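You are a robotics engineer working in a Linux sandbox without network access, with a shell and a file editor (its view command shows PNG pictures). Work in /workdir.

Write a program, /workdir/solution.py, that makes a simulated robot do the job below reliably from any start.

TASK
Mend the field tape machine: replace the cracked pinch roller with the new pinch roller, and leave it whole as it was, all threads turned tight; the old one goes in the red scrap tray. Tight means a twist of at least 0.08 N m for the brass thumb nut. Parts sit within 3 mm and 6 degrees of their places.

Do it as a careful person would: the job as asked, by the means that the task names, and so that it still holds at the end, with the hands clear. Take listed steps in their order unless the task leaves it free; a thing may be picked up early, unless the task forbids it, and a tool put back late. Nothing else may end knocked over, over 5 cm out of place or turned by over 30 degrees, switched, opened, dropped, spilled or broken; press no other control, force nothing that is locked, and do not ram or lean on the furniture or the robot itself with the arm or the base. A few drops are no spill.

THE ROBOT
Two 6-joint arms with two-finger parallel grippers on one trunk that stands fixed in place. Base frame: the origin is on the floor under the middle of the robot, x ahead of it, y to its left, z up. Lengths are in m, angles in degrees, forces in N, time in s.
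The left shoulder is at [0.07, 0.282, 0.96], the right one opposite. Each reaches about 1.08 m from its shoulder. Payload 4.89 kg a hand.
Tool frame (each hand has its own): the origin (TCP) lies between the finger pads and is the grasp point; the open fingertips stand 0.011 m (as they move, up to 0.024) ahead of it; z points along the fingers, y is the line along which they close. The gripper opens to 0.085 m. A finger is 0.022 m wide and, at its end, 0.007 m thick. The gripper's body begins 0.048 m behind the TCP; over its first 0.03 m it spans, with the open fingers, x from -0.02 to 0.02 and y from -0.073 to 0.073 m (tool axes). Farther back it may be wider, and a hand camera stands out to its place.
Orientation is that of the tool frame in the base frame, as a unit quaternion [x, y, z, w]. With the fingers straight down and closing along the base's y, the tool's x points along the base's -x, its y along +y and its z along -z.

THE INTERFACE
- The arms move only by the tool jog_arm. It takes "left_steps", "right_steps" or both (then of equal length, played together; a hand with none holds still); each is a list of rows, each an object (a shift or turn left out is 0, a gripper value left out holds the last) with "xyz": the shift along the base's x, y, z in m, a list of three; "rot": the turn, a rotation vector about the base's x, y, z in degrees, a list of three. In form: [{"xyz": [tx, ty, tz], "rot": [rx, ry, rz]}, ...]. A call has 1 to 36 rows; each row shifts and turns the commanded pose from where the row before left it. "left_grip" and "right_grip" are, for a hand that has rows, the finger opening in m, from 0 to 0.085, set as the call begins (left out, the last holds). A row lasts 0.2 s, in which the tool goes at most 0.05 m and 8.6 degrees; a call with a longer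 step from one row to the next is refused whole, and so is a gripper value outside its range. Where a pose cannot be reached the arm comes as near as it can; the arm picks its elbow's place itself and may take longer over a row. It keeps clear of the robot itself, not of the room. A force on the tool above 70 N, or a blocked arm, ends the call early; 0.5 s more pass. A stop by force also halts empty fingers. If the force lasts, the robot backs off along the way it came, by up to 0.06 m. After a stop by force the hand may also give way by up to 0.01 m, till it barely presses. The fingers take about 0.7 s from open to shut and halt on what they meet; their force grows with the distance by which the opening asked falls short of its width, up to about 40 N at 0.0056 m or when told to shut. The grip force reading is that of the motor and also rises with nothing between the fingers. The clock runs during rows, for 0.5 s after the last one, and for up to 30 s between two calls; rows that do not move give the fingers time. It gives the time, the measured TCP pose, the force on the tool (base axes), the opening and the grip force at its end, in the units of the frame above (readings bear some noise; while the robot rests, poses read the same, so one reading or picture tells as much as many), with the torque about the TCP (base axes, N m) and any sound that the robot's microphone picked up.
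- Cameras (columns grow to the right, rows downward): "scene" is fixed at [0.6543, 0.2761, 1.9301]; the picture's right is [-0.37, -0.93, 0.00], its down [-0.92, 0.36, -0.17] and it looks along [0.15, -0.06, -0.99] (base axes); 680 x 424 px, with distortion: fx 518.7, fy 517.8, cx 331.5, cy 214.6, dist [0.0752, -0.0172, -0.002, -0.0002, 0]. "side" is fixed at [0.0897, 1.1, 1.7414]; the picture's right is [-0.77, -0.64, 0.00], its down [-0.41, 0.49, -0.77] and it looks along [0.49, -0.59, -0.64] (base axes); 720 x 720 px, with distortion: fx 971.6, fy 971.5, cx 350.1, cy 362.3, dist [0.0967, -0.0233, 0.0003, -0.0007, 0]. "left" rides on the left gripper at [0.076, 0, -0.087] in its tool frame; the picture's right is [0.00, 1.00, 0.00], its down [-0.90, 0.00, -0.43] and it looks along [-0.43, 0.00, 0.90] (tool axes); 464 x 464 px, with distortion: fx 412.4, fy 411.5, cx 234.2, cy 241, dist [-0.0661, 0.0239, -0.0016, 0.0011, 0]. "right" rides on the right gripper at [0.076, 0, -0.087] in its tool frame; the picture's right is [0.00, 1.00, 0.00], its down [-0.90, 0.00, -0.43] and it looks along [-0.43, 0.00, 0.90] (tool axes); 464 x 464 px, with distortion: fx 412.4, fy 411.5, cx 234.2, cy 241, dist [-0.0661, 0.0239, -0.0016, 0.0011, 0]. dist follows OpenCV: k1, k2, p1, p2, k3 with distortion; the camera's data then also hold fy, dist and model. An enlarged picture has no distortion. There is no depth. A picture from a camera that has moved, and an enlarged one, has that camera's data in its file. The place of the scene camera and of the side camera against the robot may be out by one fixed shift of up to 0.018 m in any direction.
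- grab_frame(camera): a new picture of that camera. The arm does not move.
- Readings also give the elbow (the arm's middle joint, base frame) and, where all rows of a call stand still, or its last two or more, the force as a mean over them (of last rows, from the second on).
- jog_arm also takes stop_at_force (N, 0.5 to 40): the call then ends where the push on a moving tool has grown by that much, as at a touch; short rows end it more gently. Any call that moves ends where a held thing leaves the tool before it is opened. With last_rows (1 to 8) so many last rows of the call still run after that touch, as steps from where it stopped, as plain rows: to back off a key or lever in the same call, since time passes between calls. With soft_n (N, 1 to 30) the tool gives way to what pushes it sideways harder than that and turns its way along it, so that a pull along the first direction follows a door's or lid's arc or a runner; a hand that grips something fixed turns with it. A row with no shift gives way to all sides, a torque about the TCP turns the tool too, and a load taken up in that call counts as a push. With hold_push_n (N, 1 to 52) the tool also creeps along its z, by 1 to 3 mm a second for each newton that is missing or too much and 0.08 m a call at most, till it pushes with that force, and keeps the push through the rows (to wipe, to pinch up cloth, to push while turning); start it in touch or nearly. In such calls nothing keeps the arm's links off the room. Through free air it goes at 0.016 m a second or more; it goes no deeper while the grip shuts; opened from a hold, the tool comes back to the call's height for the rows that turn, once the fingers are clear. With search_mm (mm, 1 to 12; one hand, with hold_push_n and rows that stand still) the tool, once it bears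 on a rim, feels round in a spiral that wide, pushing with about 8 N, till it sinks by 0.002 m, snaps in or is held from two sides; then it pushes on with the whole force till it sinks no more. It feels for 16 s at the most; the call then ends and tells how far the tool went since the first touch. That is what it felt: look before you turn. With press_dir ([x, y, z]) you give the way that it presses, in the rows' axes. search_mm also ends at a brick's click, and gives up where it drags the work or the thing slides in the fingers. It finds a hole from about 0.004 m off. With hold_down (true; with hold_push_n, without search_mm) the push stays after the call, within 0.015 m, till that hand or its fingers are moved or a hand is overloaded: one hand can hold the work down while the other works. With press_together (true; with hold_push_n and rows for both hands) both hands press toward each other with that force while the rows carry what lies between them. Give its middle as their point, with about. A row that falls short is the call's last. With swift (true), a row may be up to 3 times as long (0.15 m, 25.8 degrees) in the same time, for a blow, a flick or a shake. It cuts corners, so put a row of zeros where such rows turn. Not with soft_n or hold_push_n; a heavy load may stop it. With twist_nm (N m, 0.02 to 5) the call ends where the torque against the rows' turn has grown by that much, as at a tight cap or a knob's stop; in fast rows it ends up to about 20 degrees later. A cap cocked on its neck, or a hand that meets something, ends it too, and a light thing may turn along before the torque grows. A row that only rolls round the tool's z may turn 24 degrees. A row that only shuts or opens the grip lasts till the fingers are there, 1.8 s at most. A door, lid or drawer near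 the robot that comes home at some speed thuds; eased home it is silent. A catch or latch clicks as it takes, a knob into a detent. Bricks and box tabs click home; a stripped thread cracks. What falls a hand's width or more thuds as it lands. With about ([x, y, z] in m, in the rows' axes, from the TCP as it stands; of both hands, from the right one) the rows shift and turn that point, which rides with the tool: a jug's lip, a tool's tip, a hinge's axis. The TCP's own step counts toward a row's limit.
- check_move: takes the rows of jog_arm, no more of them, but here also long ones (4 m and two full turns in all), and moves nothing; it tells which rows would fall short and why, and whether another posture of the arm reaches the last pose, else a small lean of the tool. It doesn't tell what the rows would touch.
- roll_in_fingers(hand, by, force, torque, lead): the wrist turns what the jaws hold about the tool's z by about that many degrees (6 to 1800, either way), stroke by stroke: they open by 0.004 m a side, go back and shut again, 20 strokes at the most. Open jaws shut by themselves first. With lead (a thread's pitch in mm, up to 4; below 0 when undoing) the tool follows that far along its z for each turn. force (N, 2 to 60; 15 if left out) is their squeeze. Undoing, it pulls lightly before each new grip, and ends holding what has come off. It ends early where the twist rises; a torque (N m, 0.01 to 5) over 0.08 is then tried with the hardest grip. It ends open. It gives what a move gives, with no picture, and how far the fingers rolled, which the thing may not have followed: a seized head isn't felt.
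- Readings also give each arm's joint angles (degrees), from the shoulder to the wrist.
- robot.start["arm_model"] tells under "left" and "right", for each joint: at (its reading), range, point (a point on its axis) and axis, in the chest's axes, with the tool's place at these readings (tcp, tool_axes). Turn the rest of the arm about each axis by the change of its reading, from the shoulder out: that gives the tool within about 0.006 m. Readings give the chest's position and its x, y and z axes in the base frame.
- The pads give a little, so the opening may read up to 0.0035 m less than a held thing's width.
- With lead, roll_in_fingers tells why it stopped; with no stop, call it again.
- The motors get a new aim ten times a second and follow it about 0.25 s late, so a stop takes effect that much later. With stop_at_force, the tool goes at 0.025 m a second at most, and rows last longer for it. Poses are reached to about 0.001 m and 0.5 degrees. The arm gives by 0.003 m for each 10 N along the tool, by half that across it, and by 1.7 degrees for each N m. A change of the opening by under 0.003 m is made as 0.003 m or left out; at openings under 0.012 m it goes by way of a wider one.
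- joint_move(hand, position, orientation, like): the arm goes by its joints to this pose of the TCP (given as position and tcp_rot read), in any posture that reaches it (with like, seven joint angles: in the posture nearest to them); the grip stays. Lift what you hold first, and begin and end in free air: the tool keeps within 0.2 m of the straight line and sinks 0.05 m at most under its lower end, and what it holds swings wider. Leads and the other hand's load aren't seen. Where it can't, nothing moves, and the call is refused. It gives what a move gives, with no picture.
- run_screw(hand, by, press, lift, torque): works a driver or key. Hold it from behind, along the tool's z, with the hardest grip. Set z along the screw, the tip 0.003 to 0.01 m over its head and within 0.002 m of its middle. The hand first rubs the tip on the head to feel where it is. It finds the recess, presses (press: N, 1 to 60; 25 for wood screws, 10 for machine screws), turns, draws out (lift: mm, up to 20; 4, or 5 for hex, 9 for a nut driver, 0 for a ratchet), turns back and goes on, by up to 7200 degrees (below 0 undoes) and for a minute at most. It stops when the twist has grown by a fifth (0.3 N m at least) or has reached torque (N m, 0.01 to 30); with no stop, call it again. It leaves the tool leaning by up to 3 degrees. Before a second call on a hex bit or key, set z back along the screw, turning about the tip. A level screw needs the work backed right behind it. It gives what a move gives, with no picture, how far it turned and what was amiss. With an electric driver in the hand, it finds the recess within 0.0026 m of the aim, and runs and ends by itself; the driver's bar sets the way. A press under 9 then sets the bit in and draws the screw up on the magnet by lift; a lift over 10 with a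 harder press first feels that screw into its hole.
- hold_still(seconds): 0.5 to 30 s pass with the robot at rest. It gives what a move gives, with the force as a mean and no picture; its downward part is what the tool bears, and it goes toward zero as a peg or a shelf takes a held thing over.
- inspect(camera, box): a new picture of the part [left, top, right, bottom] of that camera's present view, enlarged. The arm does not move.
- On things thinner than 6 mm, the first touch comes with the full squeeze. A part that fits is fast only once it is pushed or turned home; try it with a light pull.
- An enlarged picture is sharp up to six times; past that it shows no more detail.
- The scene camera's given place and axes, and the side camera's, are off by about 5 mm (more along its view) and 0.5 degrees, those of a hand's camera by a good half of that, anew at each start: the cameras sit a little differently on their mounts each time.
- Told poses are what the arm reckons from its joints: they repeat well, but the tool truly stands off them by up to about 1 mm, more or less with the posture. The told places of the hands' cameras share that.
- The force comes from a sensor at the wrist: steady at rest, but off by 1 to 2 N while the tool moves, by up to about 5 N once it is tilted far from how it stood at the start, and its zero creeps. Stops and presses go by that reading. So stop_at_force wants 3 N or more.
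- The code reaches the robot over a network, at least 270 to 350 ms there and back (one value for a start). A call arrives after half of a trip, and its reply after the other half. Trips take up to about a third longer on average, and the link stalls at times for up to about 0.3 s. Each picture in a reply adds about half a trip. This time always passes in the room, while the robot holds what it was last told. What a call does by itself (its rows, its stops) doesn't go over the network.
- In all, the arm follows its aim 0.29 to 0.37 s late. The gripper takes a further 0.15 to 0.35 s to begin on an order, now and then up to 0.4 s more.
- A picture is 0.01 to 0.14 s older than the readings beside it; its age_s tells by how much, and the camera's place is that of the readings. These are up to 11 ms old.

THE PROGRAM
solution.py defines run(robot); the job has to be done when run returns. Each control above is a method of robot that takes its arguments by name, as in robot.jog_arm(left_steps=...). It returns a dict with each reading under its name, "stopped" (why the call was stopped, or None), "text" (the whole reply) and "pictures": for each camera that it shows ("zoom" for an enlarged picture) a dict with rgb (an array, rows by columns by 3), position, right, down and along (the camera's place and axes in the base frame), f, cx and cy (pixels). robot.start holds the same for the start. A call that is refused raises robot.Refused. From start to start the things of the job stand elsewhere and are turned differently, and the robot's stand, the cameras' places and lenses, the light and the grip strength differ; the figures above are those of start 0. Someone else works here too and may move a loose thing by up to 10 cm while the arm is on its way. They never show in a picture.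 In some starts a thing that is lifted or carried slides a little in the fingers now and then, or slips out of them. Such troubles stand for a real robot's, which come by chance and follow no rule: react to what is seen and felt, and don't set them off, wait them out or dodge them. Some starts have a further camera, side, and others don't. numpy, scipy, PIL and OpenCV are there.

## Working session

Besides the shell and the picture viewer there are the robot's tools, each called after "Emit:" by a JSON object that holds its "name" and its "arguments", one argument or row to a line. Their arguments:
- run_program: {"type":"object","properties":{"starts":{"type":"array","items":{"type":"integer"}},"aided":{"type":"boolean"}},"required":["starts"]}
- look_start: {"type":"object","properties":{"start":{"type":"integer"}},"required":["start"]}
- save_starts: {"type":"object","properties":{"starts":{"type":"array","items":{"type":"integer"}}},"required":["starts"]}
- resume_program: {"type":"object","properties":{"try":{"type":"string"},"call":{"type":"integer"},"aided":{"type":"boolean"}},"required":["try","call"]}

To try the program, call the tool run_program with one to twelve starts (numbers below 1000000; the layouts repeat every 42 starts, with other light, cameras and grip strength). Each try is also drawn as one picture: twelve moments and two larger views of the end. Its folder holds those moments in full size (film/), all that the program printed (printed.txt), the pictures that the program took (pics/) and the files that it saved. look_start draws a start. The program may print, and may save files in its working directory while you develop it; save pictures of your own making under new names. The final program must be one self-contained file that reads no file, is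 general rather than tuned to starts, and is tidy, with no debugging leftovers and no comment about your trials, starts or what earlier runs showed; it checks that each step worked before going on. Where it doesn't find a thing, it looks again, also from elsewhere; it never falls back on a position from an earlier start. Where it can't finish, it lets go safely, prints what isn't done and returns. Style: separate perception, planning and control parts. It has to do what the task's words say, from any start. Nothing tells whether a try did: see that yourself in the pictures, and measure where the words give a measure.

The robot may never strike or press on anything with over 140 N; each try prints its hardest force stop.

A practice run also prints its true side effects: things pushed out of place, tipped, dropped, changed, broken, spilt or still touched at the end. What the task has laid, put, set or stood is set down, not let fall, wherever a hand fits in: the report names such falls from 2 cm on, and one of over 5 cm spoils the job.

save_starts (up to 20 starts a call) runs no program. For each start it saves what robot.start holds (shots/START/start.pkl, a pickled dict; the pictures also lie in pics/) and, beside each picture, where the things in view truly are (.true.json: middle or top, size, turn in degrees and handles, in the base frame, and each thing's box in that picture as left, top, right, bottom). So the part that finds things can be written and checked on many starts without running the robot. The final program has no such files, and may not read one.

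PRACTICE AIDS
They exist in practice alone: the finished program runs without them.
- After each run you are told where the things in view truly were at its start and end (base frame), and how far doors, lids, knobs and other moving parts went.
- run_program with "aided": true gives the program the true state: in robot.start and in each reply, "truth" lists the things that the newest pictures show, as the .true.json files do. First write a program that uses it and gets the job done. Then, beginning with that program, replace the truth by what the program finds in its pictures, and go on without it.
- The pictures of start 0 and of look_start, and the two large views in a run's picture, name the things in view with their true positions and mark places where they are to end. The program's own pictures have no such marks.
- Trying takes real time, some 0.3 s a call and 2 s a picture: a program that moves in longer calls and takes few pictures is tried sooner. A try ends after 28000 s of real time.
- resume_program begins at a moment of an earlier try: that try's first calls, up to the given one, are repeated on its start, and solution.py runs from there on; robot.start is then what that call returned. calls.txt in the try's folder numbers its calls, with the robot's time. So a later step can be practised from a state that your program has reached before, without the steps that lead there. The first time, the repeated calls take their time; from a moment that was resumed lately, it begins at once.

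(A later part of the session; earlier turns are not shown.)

```bash
cd /workdir && cat src/d_recognise.py
```

```text
# ======================================================================================
# Perception: recognising the things of the job
# ======================================================================================

MOUNT_SLACK = (0.003, 0.003, 0.003, 0.3, 0.3, 0.3)
LEVEL_SLACK = (0.005, 0.005, 0, 0, 0, 1.0)
RING_SCORE = 0.4
COVER_SCORE = 0.4


def spot_machine(view, middle, span):
    """The closed machine in an overview, as (score, pose)."""
    return vote([view], CLOSED_MACHINE, turned(Pose(middle), range(-30, 31, 3)), lattice(span, 0.006), 0.007)


def match_machine(view, guess):
    """The closed machine in a hand camera's picture, as (score, pose)."""
    poses = [pose.shifted(UP * dz) for pose in turned(guess, range(-4, 5, 2)) for dz in np.arange(-3, 4) * 0.01]
    _, pose = vote([view], CLOSED_MACHINE, poses, lattice(0.054, 0.003), 0.004)
    pose = fit([view], CLOSED_MACHINE, pose, (0.005, 0.005, 0.01, 0, 0, 2), (0.005, 0.003, 0.002, 0.001))
    return quality(view, CLOSED_MACHINE, pose), pose


def match_tray(view, tray, middle):
    """A tray somewhere around the middle in a hand camera's picture, as (score, pose)."""
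    _, pose = vote([view], tray.shape, turned(middle, range(-90, 90, 3)), lattice((0.1, 0.16), 0.004), 0.005)
    score, pose = vote([view], tray.shape, turned(pose, np.arange(-3, 3.1, 0.5)), lattice(0.005, 0.001), 0.002)
    return score, fit([view], tray.shape, pose, LEVEL_SLACK, (0.002, 0.0015))


def centre_mount(views, marks):
    """Shift the camera's mount so that one point, marked at several turns of the hand, stays put; returns it."""
    spin = [np.hstack([np.eye(2), -view.carrier.R[:2, :2]]) for view in views]
    solution = np.linalg.lstsq(np.vstack(spin), np.array(marks)[:, :2].ravel(), rcond=None)[0]
    views[0].mount.pose = views[0].mount.pose.shifted(np.append(solution[2:], 0))
    return solution[:2]


def calibrate(views, shape, pose):
    """Correct the camera's mount from pictures of one thing, of known height, at several turns of the hand.

    Returns the worst picture's score and the thing's pose.
    """
    first, height = views[0], pose.p[2]
    poses = [guess.shifted(UP * dz) for guess in turned(pose, (0, -0.5, 0.5, -1, 1))
             for dz in np.linspace(-0.012, 0.012, 25)]
    _, pose = vote([first], shape, poses, lattice(0.012, 0.001), 0.002)
    correction = UP * (height - pose.p[2])
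    first.mount.pose = first.mount.pose.shifted(correction @ first.carrier.R)
    pose = fit([first], shape, pose.shifted(correction), LEVEL_SLACK, (0.0015, 0.001), MOUNT_SLACK)
    marks = []
    for view in views:
        _, seen = vote([view], shape, [pose], lattice(0.014, 0.001), 0.002)
        marks.append(fit([view], shape, seen, LEVEL_SLACK, (0.0015, 0.001)).p)
    pose = Pose(np.append(centre_mount(views, marks), height), pose.R)
    pose = fit(views, shape, pose, LEVEL_SLACK, (0.0015, 0.001, 0.001), MOUNT_SLACK)
    return min(quality(view, shape, pose) for view in views), pose


def warmth(view, ring, pose):
    """How much more red than blue the ring looks."""
    disc = lattice(0.9 * ring.radius, 0.001)
    disc = disc[np.linalg.norm(disc, axis=1) < 0.9 * ring.radius]
    red, _, blue = sample(view.rgb, view.project(pose.p + disc @ view.camera.R.T)[None])[0].T
    return float(np.median((red - blue) / (red + blue + 10)))


def match_part(view, part, guess, span, grain):
    """A ring or the cover near the guess, however it leans, as (score, pose)."""
    _, straight = vote([view], part.shape, [guess], lattice(span, 0.8 * grain), grain)
    ray = (straight.p - view.camera.p) / np.linalg.norm(straight.p - view.camera.p)
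    shifts = np.vstack([lattice(3 * grain, 0.6 * grain) + ray * depth for depth in (-0.003, 0, 0.003)])
    leaning = straight
    for step in (16, 8, 4):
        poses = [leaning.nudged((0, 0, 0, a, b, 0)) for a, b in itertools.product((0, -step, step), repeat=2)]
        _, leaning = vote([view], part.shape, poses, shifts, grain)
    fits = [fit([view], part.shape, pose, (0.003, 0.003, 0.003, 5, 5, 3), np.array([1.2, 0.8, 0.6, 0.5]) * grain)
            for pose in (straight, leaning)]
    scores = [quality(view, part.shape, pose) for pose in fits]
    best = int(scores[1] > scores[0] + 0.03)
    return scores[best], fits[best]


def settle_ring(view, ring, pose, floor):
    """The pose made exact where the ring plainly lies flat, or stands on edge, on a floor of known height."""
    lean = 0 if pose.lean < 45 else 90
    height = floor + ring.rest_height(lean)
    if abs(pose.lean - lean) > 5 or abs(pose.p[2] - height) > 0.0025:
        return pose
    ray = pose.p - view.camera.p
    heading = np.degrees(np.arctan2(pose.R[1, 2], pose.R[0, 2]))
    exact = Pose(pose.p + ray * (height - pose.p[2]) / ray[2],
                 Rotation.from_euler("ZY", [heading, lean], degrees=True).as_matrix())
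    slack = (0, 0.001, 0.001, 2, 0, 0) if lean else (0.001, 0.001, 0, 0, 0, 0)
    return fit([view], ring.shape, exact, slack, (0.0005, 0.0004))


def match_on_spindle(view, ring, foot):
    """A ring on the spindle that stands at foot, at whatever height, as (score, pose)."""
    lifts = np.arange(-0.001, SPINDLE_TOP - ring.seat, 0.0004)
    shifts = np.vstack([lattice(0.0004, 0.0004) + UP * lift for lift in lifts])
    _, pose = vote([view], ring.shape, [Pose(foot + UP * (ring.seat + ring.height / 2))], shifts, 0.0006)
    pose = fit([view], ring.shape, pose, (0.0003, 0.0003, 0.001, 2, 2, 0), (0.0006, 0.0004, 0.0004))
    return quality(view, ring.shape, pose), pose


def mark_ring(view, ring, guess):
    """The middle of a level ring that is near the guess, or None."""
    _, pose = vote([view], ring.shape, [guess], lattice(0.005, 0.0005), 0.0007)
    pose = fit([view], ring.shape, pose, (0.002, 0.002, 0.0005, 0, 0, 0), (0.0008, 0.0005, 0.0004))
    return pose.p if quality(view, ring.shape, pose) > RING_SCORE else None


def locate_ring(view, ring, guess, spindle=None, ground=None):
    """The pose of a ring that is near the guess, or None. It is in the hand unless spindle and ground are given."""
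    if spindle is not None and np.linalg.norm((guess.p - spindle)[:2]) < 0.004:
        score, pose = match_on_spindle(view, ring, spindle)
    else:
        score, pose = match_part(view, ring, guess, 0.008, 0.0008)
        if ground is not None:
            pose = settle_ring(view, ring, pose, ground(pose.p[None])[0])
    return pose if score > RING_SCORE else None


def is_another(view, ring, pose, rings):
    """Whether what looks like the ring is another one: one known to lie there, or its like in another colour."""
    seen = warmth(view, ring, pose)
    for other in rings:
        if other is ring or other.pose is None:
            continue
        if np.linalg.norm(view.project(other.pose.p) - view.project(pose.p)) * view.pixel_size(pose.p) < 0.004:
            return True
        if other.bush == ring.bush and None not in (ring.warmth, other.warmth):
            if abs(seen - other.warmth) < abs(seen - ring.warmth):
                return True
    return False


def locate_cover(view, cover, guess):
    """The pose of the cover near the guess, or None."""
    _, pose = vote([view], cover.shape, turned(guess, range(-8, 9, 2)), lattice(0.02, 0.002), 0.003)
    score, pose = match_part(view, cover, pose, 0.004, 0.002)
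    return pose if score > COVER_SCORE else None


def spot_ring(view, ring, ground, count):
    """The likeliest places of a ring, flat or on edge, as poses; ground(xy) gives the height of what it may lie on."""
    grain, tile = 0.0013, 0.04
    attitudes = [(0, 0)] + [(heading, 90) for heading in range(0, 180, 15)]
    found = []
    for middle in view.camera.p + lattice(0.4, tile):
        points = middle + lattice(tile / 2, grain)
        points[:, 2] = ground(points[:, :2])
        points = points[view.shows(points, 10)]
        if not len(points):
            continue
        for heading, lean in attitudes:
            middle = np.median(points, axis=0)
            pose = Pose(middle + UP * ring.rest_height(lean),
                        Rotation.from_euler("ZY", [heading, lean], degrees=True).as_matrix())
            score, pose = vote([view], ring.shape, [pose], points - middle, grain)
            found.append((score - 0.1 * (lean > 0), pose))
    chosen = []
    for _, pose in sorted(found, key=lambda item: -item[0]):
        if all(np.linalg.norm(view.project(pose.p) - view.project(other.p)) * view.pixel_size(pose.p) > 0.012
               for other in chosen):
            chosen.append(pose)
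            if len(chosen) == count:
                break
    return chosen


def spot_cover(view, cover, last, deck):
    """The likeliest poses of the upright cover around its last one, one for each height that it may stand at."""
    for z in deck + np.array([REEL_TOP, 0.0, 0.025, DESK]):
        poses = turned(Pose.level((*last.p[:2], z), last.yaw), range(-90, 90, 3))
        yield vote([view], cover.shape, poses, lattice(0.14, 0.004), 0.005)[1]
```

```bash
cd /workdir && cat src/e_plan.py
```

```text
# ======================================================================================
# Planning
# ======================================================================================

class Stance(collections.namedtuple("Stance", "p yaw tilt")):
    """A place of the tool. It points down, is turned by yaw, and tilted about its closing line, tip first."""

    @property
    def pose(self):
        return Pose(self.p, Rotation.from_euler("ZY", [self.yaw, 180 - self.tilt], degrees=True).as_matrix())

    @staticmethod
    def of(pose, near_yaw=0.0):
        yaw = np.degrees(np.arctan2(-pose.R[0, 1], pose.R[1, 1]))
        tilt = np.degrees(np.arctan2(-pose.R[2, 0], -pose.R[2, 2]))
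        return Stance(pose.p, near_yaw + wrap(yaw - near_yaw), tilt)

    def raised(self, height):
        return self._replace(p=self.p + UP * height)


# A place to bring a ring to: points that it may stand on, best first, and the hands that may bring it.
Place = collections.namedtuple("Place", "name spots hands max_tilt", defaults=(("left", "right"), 40))
Grasp = collections.namedtuple("Grasp", "hand stance opening")
# The stance in which a held part is in its place, and how far above that it has to be brought first.
Target = collections.namedtuple("Target", "name stance entry")

HOVER = 0.03
FINGER_ROOM = 0.011
REST = {"left": Stance(np.array([0.55, 0.33, 1.1]), 0, 0), "right": Stance(np.array([0.5, -0.43, 1.1]), 0, 0)}
WORK_MIDDLE, WORK_SPAN = np.array([0.78, 0.15, 0.83]), (0.25, 0.4)

# Places in the machine's frame. A lookout is a hand, a place for it and a yaw.
MACHINE_LOOKOUTS = [("left", (-0.03, 0, 0.17), 0), ("left", (-0.03, 0, 0.16), -60), ("left", (-0.03, 0, 0.16), 60)]
TRAY_LOOKOUTS = [("right", (0, -0.32, 0.14), 0), ("right", (-0.03, -0.3, 0.13), -50),
                 ("right", (-0.03, -0.3, 0.13), 50), ("right", (-0.04, -0.4, 0.17), 0)]
TRAY_AREA = (0.05, -0.33, DESK)
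PLATE_SPOTS = [(-0.0145, 0.052, PLATE_TOP), (-0.0145, 0.012, PLATE_TOP)]
COVER_PARKED = Pose.level((0.095, 0.075, REEL_TOP), -90)
COVER_GRIP = Stance(UP * 0.048, 90, 15)


def wrap(angle, period=360):
    return (angle + period / 2) % period - period / 2


def fingertip(opening):
    """How far the fingertips stand ahead of the TCP."""
    return np.sqrt(0.0575 ** 2 - (opening / 2 - 0.0055) ** 2) - 0.033


def hand_points(opening):
    """Points on the outside of the fingers, the gripper's body and its camera, in the tool's frame."""
    points = []
    for back, thick, wide in ((0, 0.008, 0.011), (0.008, 0.010, 0.011), (0.016, 0.013, 0.011),
                              (0.028, 0.018, 0.011), (0.040, 0.026, 0.014), (0.057, 0.032, 0.020)):
        points += [(x, side * (opening / 2 + y), fingertip(opening) - back) for side in (1, -1)
                   for x in np.linspace(-wide, wide, 5) for y in (0, thick / 2, thick)]
    for z, wide in ((-0.045, 0.02), (-0.078, 0.04), (-0.13, 0.045), (-0.2, 0.045)):
        points += itertools.product((-wide, 0, wide), np.linspace(-0.07, 0.07, 7), (z,))
    points += itertools.product((0.055, 0.078, 0.1), (-0.024, 0, 0.024), (-0.072, -0.11))
    return np.array(points)


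class Reach:
    """Which stances an arm can take without straightening its elbow or running out of wrist."""

    def __init__(self, model, chest):
        points, axes = np.array(model["point"]), np.array(model["axis"])
        self.base = points[0] + chest
        self.offset = (points[6] - points[0]) @ axes[1]
        links = np.array([points[3] - points[1], points[4] - points[3]])
        self.length = np.linalg.norm(np.cross(links, axes[1]), axis=1).sum()
        wrist = points[5] + axes[5] * ((points[6] - points[5]) @ axes[5])
        self.wrist_link = np.linalg.norm(wrist - points[5])
        self.hand_link = np.linalg.norm(np.array(model["tcp"]) - wrist)

    def stretch(self, stance):
        """The share of the arm's length that the stance takes up."""
        along = stance.pose.R[:, 2]
        wrist = stance.p - self.hand_link * along - self.base
        heading = np.arctan2(wrist[1], wrist[0]) - np.arcsin(self.offset / np.hypot(*wrist[:2]))
        if abs(stance.yaw - np.degrees(heading)) > 160:
            return np.inf
        across = np.array([-np.sin(heading), np.cos(heading), 0])
        outward = np.cross(along, across)
        forearm_end = wrist - self.wrist_link * outward / np.linalg.norm(outward)
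        return np.linalg.norm(np.cross(forearm_end, across)) / self.length

    def allows(self, stance, rise=0.0):
        return self.stretch(stance.raised(rise)) < 0.984


class Solids:
    """Upright prisms with rounded rectangles for footprints: (pose, half x, half y, rounding, top)."""

    def __init__(self, prisms):
        self.middles = np.array([prism[0].p[:2] for prism in prisms])
        yaws = np.radians([prism[0].yaw for prism in prisms])
        self.cos, self.sin = np.cos(yaws), np.sin(yaws)
        self.half_x, self.half_y, self.rounding, self.tops = np.array([prism[1:] for prism in prisms]).T

    def beside(self, points):
        """The level distance from each point to each prism, below zero inside it."""
        x, y = points[..., :1] - self.middles[:, 0], points[..., 1:2] - self.middles[:, 1]
        dx, dy = np.abs(x * self.cos + y * self.sin) - self.half_x, np.abs(y * self.cos - x * self.sin) - self.half_y
        return np.hypot(np.maximum(dx, 0), np.maximum(dy, 0)) + np.minimum(np.maximum(dx, dy), 0) - self.rounding

    def height(self, points, margin=0.0):
        return np.where(self.beside(points) < margin, self.tops, 0.0).max(axis=-1)

    def gaps(self, points):
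        """The distance from the nearest of the points to each prism."""
        return np.maximum(self.beside(points), points[:, 2:] - self.tops).min(axis=0)


class Bench:
    """What is known of where things are."""

    # Middle, half sizes, rounding and top of the machine's parts and of the desk, in the machine's frame.
    FIXED = ([((0.409, 0), 0.5, 1.5, 0, DESK), ((0.0635, 0), 0.093, 0.15, 0, 0), ((0.064, 0), 0.03, 0.158, 0, -0.015),
              ((-0.035, 0), 0.007, 0.045, 0, -0.025), ((0, 0), 0.020, 0.072, 0, PLATE_TOP),
              ((-0.0026, -0.051), 0.004, 0.016, 0, 0.007), ((0.008, 0.037), 0.0065, 0.026, 0, 0.019),
              ((0.0139, -0.0356), 0, 0, 0.0025, 0.025)]
             + [(xy, 0, 0, 0.0646, REEL_TOP) for xy in REELS] + [(xy, 0, 0, 0.007, 0.016) for xy in REELS]
             + [(xy, 0, 0, 0.0095, 0.014) for xy in POSTS])
    # The hands keep above the other people's things behind the work and to its left.
    KEEP_OUT = [((0.475, 0), 0.3, 1.5, 0, -0.02), ((0.2, 0.68), 0.27, 0.5, 0, 0.195)]

    def __init__(self):
        self.machine = None
        self.spindle = None
        self.cover = Cover()
        self.nut, self.collar, self.old, self.new = self.rings = make_rings()
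        self.spare, self.scrap = self.trays = make_trays()
        self.snags = []  # stances that the fingers could not get down to

    def place_machine(self, pose):
        self.machine = self.cover.pose = pose
        self.place_spindle(pose.at(SPINDLE)[:2])

    def place_spindle(self, xy):
        self.spindle = np.append(xy, self.machine.p[2])
        for ring in (self.nut, self.collar, self.old):
            ring.pose = self.seated(ring)

    def solids(self, without=None, spindle=True, keep_out=True):
        rows = self.FIXED + self.KEEP_OUT * keep_out + [(SPINDLE[:2], 0, 0, 0.003, SPINDLE_TOP)] * spindle
        prisms = [(self.machine @ Pose((*xy, 0)), *size, self.machine.p[2] + top) for xy, *size, top in rows]
        for tray in self.trays:
            if tray.pose is not None:
                (x, y), wall, base = tray.half, tray.wall / 2, tray.pose.p[2]
                prisms.append((tray.pose, x, y, 0, base + tray.floor))
                for side in (1, -1):
                    prisms.append((tray.pose @ Pose((side * (x - wall), 0, 0)), wall, y, 0, base + tray.rim))
                    prisms.append((tray.pose @ Pose((0, side * (y - wall), 0)), x, wall, 0, base + tray.rim))
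        if self.cover is not without and self.cover.pose is not None:
            prisms.append((self.cover.pose, *COVER_SIZE[:2] / 2, 0, self.cover.top()))
        for ring in self.rings:
            if ring is not without and ring.pose is not None:
                prisms.append((Pose(ring.pose.p), 0, 0, ring.radius, ring.top()))
        return Solids(prisms)

    def ground(self, part):
        """A function that gives, for places, the height of what the part might lie on there."""
        return self.solids(part, spindle=False, keep_out=False).height

    def snagged(self, stance):
        return any(distance(snag, stance) < 0.008 and abs(wrap(snag.yaw - stance.yaw, 180)) < 20 for snag in self.snags)

    def over_machine(self, point):
        x, y, _ = self.machine.inverse().at(point)
        return -0.03 < x < 0.16 and abs(y) < 0.15

    def on_spindle(self, ring):
        return np.linalg.norm((ring.pose.p - self.spindle)[:2]) < 0.003 and ring.pose.lean < 20

    def seated(self, ring):
        return Pose(self.spindle + UP * (ring.seat + ring.height / 2))

    def above_seat(self, ring):
        return ring.pose.p[2] - self.seated(ring).p[2]

    def lift_off(self, part):
        """How far a part has to go straight up before it may go sideways."""
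        if part is not self.cover and not self.on_spindle(part):
            return 0.012
        underside = part.pose.at(part.outline())[:, 2].min()
        return max(0.004, self.spindle[2] + SPINDLE_TOP + 0.008 - underside)

    def has_arrived(self, ring, goal):
        if goal == "spindle":
            return self.on_spindle(ring) and self.above_seat(ring) < ring.free_lift + 0.0015
        if goal == "scrap tray":
            return self.scrap.holds(ring.pose.p)
        return np.linalg.norm(self.machine.at(PLATE_SPOTS) + UP * ring.height / 2 - ring.pose.p, axis=1).min() < 0.005


def crowding(gaps):
    """The cost of coming near to things; infinite where they would be touched."""
    return np.inf if gaps.min() < 0.0008 else 600 * np.maximum(0.005 - gaps, 0).sum()


def grasp_options(bench, reaches, ring):
    """Ways to take a ring across its diameter, best first."""
    solids = bench.solids(ring, spindle=not bench.on_spindle(ring))
    if bench.on_spindle(ring):
        reaches = {"left": reaches["left"]}
    lean, axis = ring.pose.lean, ring.pose.R[:, 2]
    if lean < 8 or bench.on_spindle(ring):
        yaws = bench.machine.yaw + np.arange(-90, 91, 15)
    else:
        yaws = wrap(np.degrees(np.arctan2(axis[1], axis[0])), 180) + np.array([0, -180, 180])
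    underside = ring.pose.p[2] - ring.rest_height(lean)
    outlines = {room: np.vstack([hand_points(ring.width + room), hand_points(ring.width)[:30]])
                for room in (FINGER_ROOM, 0.007)}
    options = []
    for yaw, tilt, shallow in itertools.product(yaws, range(-35, 41, 5), (0, 0.002, 0.0045)):
        offset = 0.011 * np.sin(np.radians(tilt))
        low_corner = (0.011 - abs(offset)) * abs(np.sin(np.radians(tilt)))
        tip_z = max(underside + ring.gap + low_corner, ring.pose.p[2] - 0.005) + shallow
        if tip_z > (ring.top() - 0.0035 if lean < 45 else ring.pose.p[2] - 0.002):
            continue
        turn = Stance(np.zeros(3), yaw, tilt).pose
        stance = Stance(np.append(ring.pose.p[:2], tip_z) - turn.at((offset, 0, fingertip(ring.width))), yaw, tilt)
        hands = [hand for hand, reach in reaches.items() if reach.allows(stance, HOVER) and tilt_suits(hand, tilt)]
        for room, points in outlines.items() if hands else ():
            cost = (crowding(solids.gaps(turn.at(points) + stance.p)) + abs(tilt) / 5 + 1000 * shallow
                    + abs(yaw - bench.machine.yaw) / 40 + 500 * (FINGER_ROOM - room))
            cost += 30 * bench.snagged(stance)
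            if cost < np.inf:
                options += [(cost, Grasp(hand, stance, ring.width + room)) for hand in hands]
    return [grasp for _, grasp in sorted(options, key=lambda option: option[0])]


def tilt_suits(hand, tilt):
    """Tilted far, the left wrist would come low over the machine."""
    return abs(tilt) <= (30 if hand == "left" else 40)


def level_tilt(held):
    """The tool's tilt at which a ring so held lies flat."""
    return wrap(np.degrees(np.arctan2(held.R[0, 2], held.R[2, 2])), 180)


def plan_setdown(bench, reach, hand, ring, held, place, max_lean):
    """The stance in which a ring so held just stands on the place, or None.

    Up to max_lean it may lean there: let go, it then tips over flat or stays on its edge.
    """
    level = level_tilt(held)
    tilts = [level] if not max_lean else sorted(range(-40, 41, 5), key=lambda tilt: abs(wrap(tilt - level, 180)))
    tilts = [tilt for tilt in tilts if abs(tilt) <= place.max_tilt and tilt_suits(hand, tilt)
             and abs(wrap(tilt - level, 180)) <= max_lean and not 40 < abs(wrap(tilt - level, 180)) < 87]
    if hand not in place.hands or not tilts:
        return None
    solids = bench.solids(ring, spindle=place.name != "spindle")
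    fingers = hand_points(ring.width + FINGER_ROOM)
    points = np.vstack([fingers, held.at(ring.outline())])
    exposed = fingers if place.name == "spindle" else points
    for tilt, turn in itertools.product(tilts, (0, -30, 30, -60, 60, -90, 90)):
        turned_tool = Stance(np.zeros(3), bench.machine.yaw + turn, tilt)
        pose = turned_tool.pose
        foot = np.append(pose.at(held.p)[:2], pose.at(points)[:, 2].min())
        for spot in place.spots:
            stance = turned_tool._replace(p=spot - foot)
            placed = pose.at(exposed) + stance.p
            placed[:, 2] = np.maximum(placed[:, 2], spot[2] + 0.004)
            if reach.allows(stance, HOVER) and not bench.snagged(stance) and solids.gaps(placed).min() > 0.003:
                return stance
    return None


def route(bench, reaches, ring, goal):
    """The places to try for a ring, each with the most that the ring may lean there.

    After the goal come places to rest it on and take a new hold; the last is roomy enough to tip it flat.
    """
    plate = Place("plate", bench.machine.at(PLATE_SPOTS), ("left",))
    nearest = sorted(bench.spare.spots(0.027), key=lambda spot: reaches["left"].stretch(Stance(spot, 0, 0)))
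    tray = Place("spare tray", nearest[:16])
    if goal == "spindle":
        places = [Place(goal, [bench.spindle + UP * ring.seat], ("left",), 17), plate]
    elif goal == "scrap tray":
        places = [Place(goal, bench.scrap.pose.at([(x, 0, bench.scrap.floor) for x in (0, -0.02)]), ("right",))]
    else:
        places = [plate]
    return [(place, 0) for place in places] + [(tray, max_lean) for max_lean in (0, 30, 40, 90)]


def plan_pickup(bench, reaches, ring, goal):
    """A grasp from which the ring can go to the goal, or else toward it; None if there is none."""
    options = grasp_options(bench, reaches, ring)
    for place, max_lean in route(bench, reaches, ring, goal):
        if max_lean and ring.pose.lean < 8:
            break
        tried = set()
        for grasp in options:
            held = grasp.stance.pose.inverse() @ ring.pose
            key = grasp.hand, round(level_tilt(held))
            if key not in tried and plan_setdown(bench, reaches[grasp.hand], grasp.hand, ring, held, place, max_lean):
                return grasp
            tried.add(key)
    return None


def plan_carry(bench, reaches, hand, ring, held, goal):
    """The target that a ring so held can go to: the goal, or else a place on the way; None if there is none."""
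    for place, max_lean in route(bench, reaches, ring, goal):
        stance = plan_setdown(bench, reaches[hand], hand, ring, held, place, max_lean)
        if stance is not None:
            return Target(place.name, stance, SPINDLE_TOP - ring.seat if place.name == "spindle" else 0.0)
    return None


def plan_turning(bench):
    """The upright grasp of the thumb nut on its spindle."""
    nut = bench.nut
    z = nut.pose.p[2] - nut.height / 2 + nut.gap + fingertip(nut.width)
    return Grasp("left", Stance(np.append(bench.spindle[:2], z), bench.machine.yaw, 0), nut.width + FINGER_ROOM)


def plan_cover_grasp(cover):
    return Grasp("left", Stance.of(cover.pose @ COVER_GRIP.pose, 45), cover.width + FINGER_ROOM)


def plan_cover_setdown(bench, held, goal):
    entry = bench.spindle[2] + SPINDLE_TOP + 0.003 - goal.p[2]
    return Target("cover", Stance.of(goal @ held.inverse(), 45), entry)


def plan_search(bench, last):
    """Lookouts from which to seek a part: around its last pose, if it has one, and then all over the bench."""
    places = [(-0.03, -0.27), (-0.04, -0.09), (-0.04, 0.07), (-0.03, -0.42), (0.06, -0.2), (0.06, 0.0)]
    if last is not None:
        x, y, _ = bench.machine.inverse().at(last.p)
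        places.insert(0, (np.clip(x - 0.04, -0.07, 0.02), np.clip(y, -0.45, 0.09)))
    return [("left", (x, y, 0.12), yaw) if y > -0.19 else ("right", (x, y, 0.07), yaw)
            for yaw in (0, -50, 50) for x, y in places]


def plan_lookout(reach, target, yaw):
    """A stance for looking down on the bench from about this place, tilted or drawn back as the reach demands."""
    inward = np.append((reach.base - target)[:2], 0)
    for back, tilt in itertools.product((0, 0.02, 0.04), (0, 5, 10)):
        stance = Stance(target + back * inward / np.linalg.norm(inward), yaw, tilt)
        if reach.allows(stance):
            return stance
    return None


def plan_path(solids, points, start, goal, pace):
    """Stances from start to goal, lifted where the points that ride with the tool have to clear something."""
    distance = np.linalg.norm(goal.p - start.p)
    turn = np.hypot(goal.yaw - start.yaw, goal.tilt - start.tilt)
    count = int(max(1, np.ceil(distance / 0.01), np.ceil(turn / 4)))
    line_up = [between(start, goal, share) for share in np.linspace(0, 1, count + 1)]
    lifts = []
    for stance in line_up:
        placed = stance.pose.at(points)
        lifts.append(max(0.0, (solids.height(placed, 0.01) + 0.009 - placed[:, 2]).max()))
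    steps = np.arange(count + 1)
    lifts = (np.array(lifts) - 0.012 * np.maximum(np.abs(steps[:, None] - steps) - 1, 0)).max(axis=1)
    path = [stance.raised(lift) for stance, lift in zip(line_up, lifts)]
    return paced([start] + path[:1], min(pace, 0.008)) + path[:1] + paced(path, pace)


def between(start, goal, share):
    return Stance(*(a + (b - a) * share for a, b in zip(start, goal)))


def paced(path, pace):
    """The path cut into rows that shift by pace, or turn by 7.5 degrees, at the most."""
    costs = [max(np.linalg.norm(b.p - a.p) / pace, np.hypot(b.yaw - a.yaw, b.tilt - a.tilt) / 7.5, 1e-6)
             for a, b in zip(path, path[1:])]
    clock = np.concatenate([[0], np.cumsum(costs)])
    marks = np.interp(np.linspace(0, clock[-1], int(np.ceil(clock[-1])) + 1)[1:], clock, np.arange(len(path)))
    legs = np.minimum(marks.astype(int), len(path) - 2)
    return [between(path[leg], path[leg + 1], mark - leg) for leg, mark in zip(legs, marks)]
```

```bash
cd /workdir && cat src/f_arm.py src/g_scout.py
```

```text
# ======================================================================================
# Control: the arms
# ======================================================================================

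class Trouble(Exception):
    """The job can't be finished."""


class Mislaid(Exception):
    """A part is not where it was thought to be."""


class Arm:
    """An arm, its camera and the part that it holds. Its aim is the pose that it was last told to take."""

    SETTLING_ROWS = 3
    ZOOM = 0.028

    def __init__(self, robot, hand, bench):
        self.robot, self.hand, self.bench, self.reading = robot, hand, bench, robot.start
        self.model = robot.start["arm_model"][hand]
        self.reach = Reach(self.model, robot.start["chest position"])
        self.aim = self.first_pose = self.pose
        self.mount = Mount(robot.start["pictures"][hand], self.pose)
        self.finder = View(robot.start["pictures"][hand], self.mount)
        self.load = None
        self.held = None  # the load's pose in the tool's frame

    @property
    def pose(self):
        turn = Rotation.from_quat(self.reading[f"{self.hand}_tcp_rot"])
        return Pose(self.reading[f"{self.hand}_position"], turn.as_matrix())

    @property
    def height(self):
        return self.pose.p[2]

    @property
    def opening(self):
        return self.reading[f"{self.hand}_opening"]

    @property
    def stance(self):
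        """The aim, with its yaw counted on as far as the wrist is wound."""
        turns = np.subtract(self.reading[f"{self.hand}_joint angles"], self.model["at"])
        wound = sum(turns[joint] * self.model["axis"][joint][2] for joint in (0, 6))
        return Stance.of(self.aim, Stance.of(self.first_pose).yaw + wound)

    def note(self, reading):
        """Take in the reply to a move; returns why it stopped, or an empty text."""
        self.reading, stopped = reading, reading["stopped"] or ""
        if stopped or distance(self.pose, self.aim) > 0.004:
            self.aim = self.pose
        if self.load is not None:
            self.load.pose = self.pose @ self.held
            if "left the tool" in stopped or self.opening < self.load.width - 0.006:
                self.load = None
                raise Mislaid
        return stopped

    def jog(self, poses, opening=None, **options):
        """Go through the poses; returns why it stopped, or an empty text."""
        if opening is not None:
            options[f"{self.hand}_grip"] = float(opening)
        for first in range(0, len(poses), 36):
            chain = [self.aim] + poses[first:first + 36]
            options[f"{self.hand}_steps"] = [{"xyz": (b.p - a.p).tolist(), "rot": turn_between(a, b).tolist()}
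                                             for a, b in zip(chain, chain[1:])]
            self.aim = chain[-1]
            stopped = self.note(self.robot.jog_arm(**options))
            if stopped:
                return stopped
        return ""

    def travel(self, goal, opening=None):
        """Go to the stance, or as near above it as is clear of things, and there set the opening."""
        points = np.vstack([hand_points(self.opening), hand_points(self.opening if opening is None else opening)])
        if self.load is not None:
            points = np.vstack([points, self.held.at(self.load.outline())])
        for _ in range(3):
            path = plan_path(self.bench.solids(self.load), points, self.stance, goal, 0.02 if self.load else 0.04)
            poses = [stance.pose for stance in path]
            if self.jog(poses + poses[-1:] * self.SETTLING_ROWS):
                self.rise(HOVER)
            elif distance(self.pose, poses[-1]) < 0.004:
                break
        else:
            raise Trouble(f"the {self.hand} arm can't get where it has to go")
        if opening is not None and abs(opening - self.opening) > 0.002:
            self.jog([self.aim], opening)

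    def rest(self):
        if distance(self.pose, REST[self.hand]) > 0.02:
            self.travel(REST[self.hand])

    def rise(self, height, pace=0.006):
        steps = np.linspace(0, height, int(np.ceil(height / pace)) + 1)[1:]
        self.jog([self.aim.shifted(UP * step) for step in steps] + [self.aim.shifted(UP * height)] * 2)

    def descend(self, z, force, beyond=0.0):
        """Straight down to the height z, slowly near it, and that far beyond; returns whether it touched."""
        line, levels = self.aim, [self.aim.p[2]]
        while levels[-1] > z - beyond:
            levels.append(max(z - beyond, levels[-1] - np.clip(levels[-1] - z - 0.004, 0.001, 0.004)))
        poses = [Pose((*line.p[:2], level), line.R) for level in levels[1:] + levels[-1:] * 2]
        touched = bool(self.jog(poses, stop_at_force=force))
        if touched:
            self.aim = Pose((*line.p[:2], self.height), line.R)
        return touched

    def push(self, force, **options):
        """Push straight down with this force, then ease off."""
        rows = 1 if options else 12
        self.jog([self.aim] * rows, hold_push_n=force, press_dir=[0, 0, -1], **options)
        self.aim = self.pose

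    def hold(self, part):
        """Shut the fingers on the part; returns whether they feel its width."""
        self.jog([self.aim], 0.0)
        if -0.004 < self.opening - part.width < 0.002:
            self.load, self.held = part, self.pose.inverse() @ part.pose
        return self.load is part

    def release(self, part):
        self.load = None
        self.jog([self.aim], part.width + FINGER_ROOM)
        self.rise(HOVER)

    def roll(self, way, **options):
        """Turn the nut between the fingers on (way 1) or off (way -1); returns why it stopped."""
        reading = self.robot.roll_in_fingers(hand=self.hand, by=1800 * way, lead=THREAD_PITCH_MM * way,
                                             force=30, **options)
        stopped = self.note(reading)
        self.aim = self.pose
        return stopped

    def look(self, point=None):
        """The camera's whole view, or an enlarged one around the point."""
        if point is None:
            picture = self.robot.grab_frame(camera=self.hand)["pictures"][self.hand]
        else:
            self.finder.carrier = self.pose
            size = np.array(self.finder.rgb.shape[1::-1])
            half = min(self.ZOOM / self.finder.pixel_size(point), size.min() / 2)
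            middle = np.clip(self.finder.project(point), half, size - half)
            box = np.concatenate([middle - half, middle + half]).astype(int).tolist()
            picture = self.robot.inspect(camera=self.hand, box=box)["pictures"]["zoom"]
        return View(picture, self.mount, self.pose)


# ======================================================================================
# Control: taking the cameras to where they are needed
# ======================================================================================

class Scout:
    """Finds things and keeps the bench's record of them true."""

    WIDE_OPEN = 0.085

    def __init__(self, robot, bench, arms):
        self.robot, self.bench, self.arms = robot, bench, arms

    def use(self, hand):
        """That arm, with the other one out of its way."""
        for arm in self.arms.values():
            if arm.hand != hand:
                arm.rest()
        return self.arms[hand]

    def views(self, lookouts):
        """Go to each of the lookouts that is within reach, and yield the arm and its view."""
        machine = self.bench.machine
        for hand, place, yaw in lookouts:
            stance = plan_lookout(self.arms[hand].reach, machine.at(place), machine.yaw + yaw)
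            if stance is not None:
                arm = self.use(hand)
                arm.travel(stance, None if arm.load else self.WIDE_OPEN)
                yield arm, arm.look()

    def machine_guesses(self):
        """Where the fixed cameras see the machine; after that, places all over the work area."""
        for camera in ("scene", "side") * 2:
            if camera in self.robot.start["pictures"]:
                picture = self.robot.grab_frame(camera=camera)["pictures"][camera]
                score, pose = spot_machine(View(picture, Mount(picture)), WORK_MIDDLE, WORK_SPAN)
                if score > 0.42:
                    yield pose
        for shift in sorted(lattice((0.09, 0.18), 0.09), key=np.linalg.norm):
            yield Pose(WORK_MIDDLE + shift)

    def find_machine(self):
        """Find the machine, take its height by touch, and calibrate the left camera on it."""
        bench = self.bench
        for guess in self.machine_guesses():
            bench.place_machine(guess)
            for _, view in self.views(MACHINE_LOOKOUTS[:1]):
                score, pose = match_machine(view, guess)
                if score < 0.3:
                    continue
                bench.place_machine(pose)
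                views = [view] + [view for _, view in self.views(MACHINE_LOOKOUTS[1:])]
                deck = self.touch_cover(0.02) - COVER_SIZE[2]
                score, pose = calibrate(views, CLOSED_MACHINE, Pose((*pose.p[:2], deck), pose.R))
                if score > 0.3:
                    bench.place_machine(pose)
                    return
        raise Trouble("the tape machine wasn't found")

    def touch_cover(self, doubt):
        """The height of the top of the cover on the machine, felt with the shut fingers."""
        arm, machine = self.use("left"), self.bench.machine
        contact = Stance(machine.at(UP * (COVER_SIZE[2] + fingertip(0))), machine.yaw, 0)
        arm.travel(contact.raised(doubt), 0.0)
        if not arm.descend(contact.p[2] + doubt / 2, 3.5, beyond=1.5 * doubt):
            raise Trouble("the cover isn't on the machine")
        return arm.height - fingertip(0)

    def find_trays(self):
        """Find both trays with the right camera; returns the last view."""
        missing = list(self.bench.trays)
        for _, view in self.views(TRAY_LOOKOUTS):
            for tray in tuple(missing):
                score, pose = match_tray(view, tray, self.bench.machine @ Pose(TRAY_AREA))
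                if score > 0.45:
                    tray.pose = pose
                    missing.remove(tray)
            if not missing:
                return view
        raise Trouble(f"the {missing[0].name} wasn't found")

    def survey_desk(self):
        """Find the trays, calibrate the right camera on one of them, and find the new roller."""
        spare = self.bench.spare
        views = [self.find_trays()] + [view for _, view in self.views(TRAY_LOOKOUTS[1:3])]
        calibrate(views, spare.shape, spare.pose)
        self.search(self.bench.new)

    def find_spindle(self):
        """See the nut from two opposite sides, which shows the spindle and trues the left camera close up."""
        bench, arm = self.bench, self.use("left")
        for yaws in ((80, -80), (-100, 60), (110, -50)):
            views, marks = [], []
            for yaw in yaws:
                arm.travel(plan_turning(bench).stance._replace(yaw=bench.machine.yaw + yaw).raised(HOVER))
                views.append(arm.look(bench.nut.pose.p))
                marks.append(mark_ring(views[-1], bench.nut, bench.nut.pose))
            if all(mark is not None for mark in marks):
                bench.place_spindle(centre_mount(views, marks))
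                return
        raise Trouble("the thumb nut wasn't found under the cover")

    def sight(self, arm, part, guess):
        """Look closely at where the part should be; if it is there, record its pose and return True."""
        bench = self.bench
        if part is bench.cover:
            pose = locate_cover(arm.look(), part, guess)
        else:
            view = arm.look(guess.p)
            support = () if arm.load is part else (bench.spindle, bench.ground(part))
            pose = locate_ring(view, part, guess, *support)
            if pose is not None and part.pose is None and is_another(view, part, pose, bench.rings):
                return False
            if pose is not None and part.warmth is None:
                part.warmth = warmth(view, part, pose)
        if pose is not None:
            part.pose = pose
        return pose is not None

    def check_hold(self, arm):
        """See how the load sits between the fingers; returns whether it sits as was thought."""
        before = arm.load.pose
        if self.sight(arm, arm.load, before):
            arm.held = arm.pose.inverse() @ arm.load.pose
        return much_the_same(before, arm.load.pose, 0.0015)

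    def search(self, part):
        """Look for a part all over the bench, first where it was last."""
        bench = self.bench
        last, part.pose = part.pose, None
        if last is None or not bench.over_machine(last.p):
            self.find_trays()
        for arm, view in self.views(plan_search(bench, last)):
            if part is bench.cover:
                guesses = spot_cover(view, part, last, bench.machine.p[2])
            else:
                guesses = spot_ring(view, part, bench.ground(part), 4)
            if any(self.sight(arm, part, guess) for guess in guesses):
                return
        raise Trouble(f"the {part.name} wasn't found")
```

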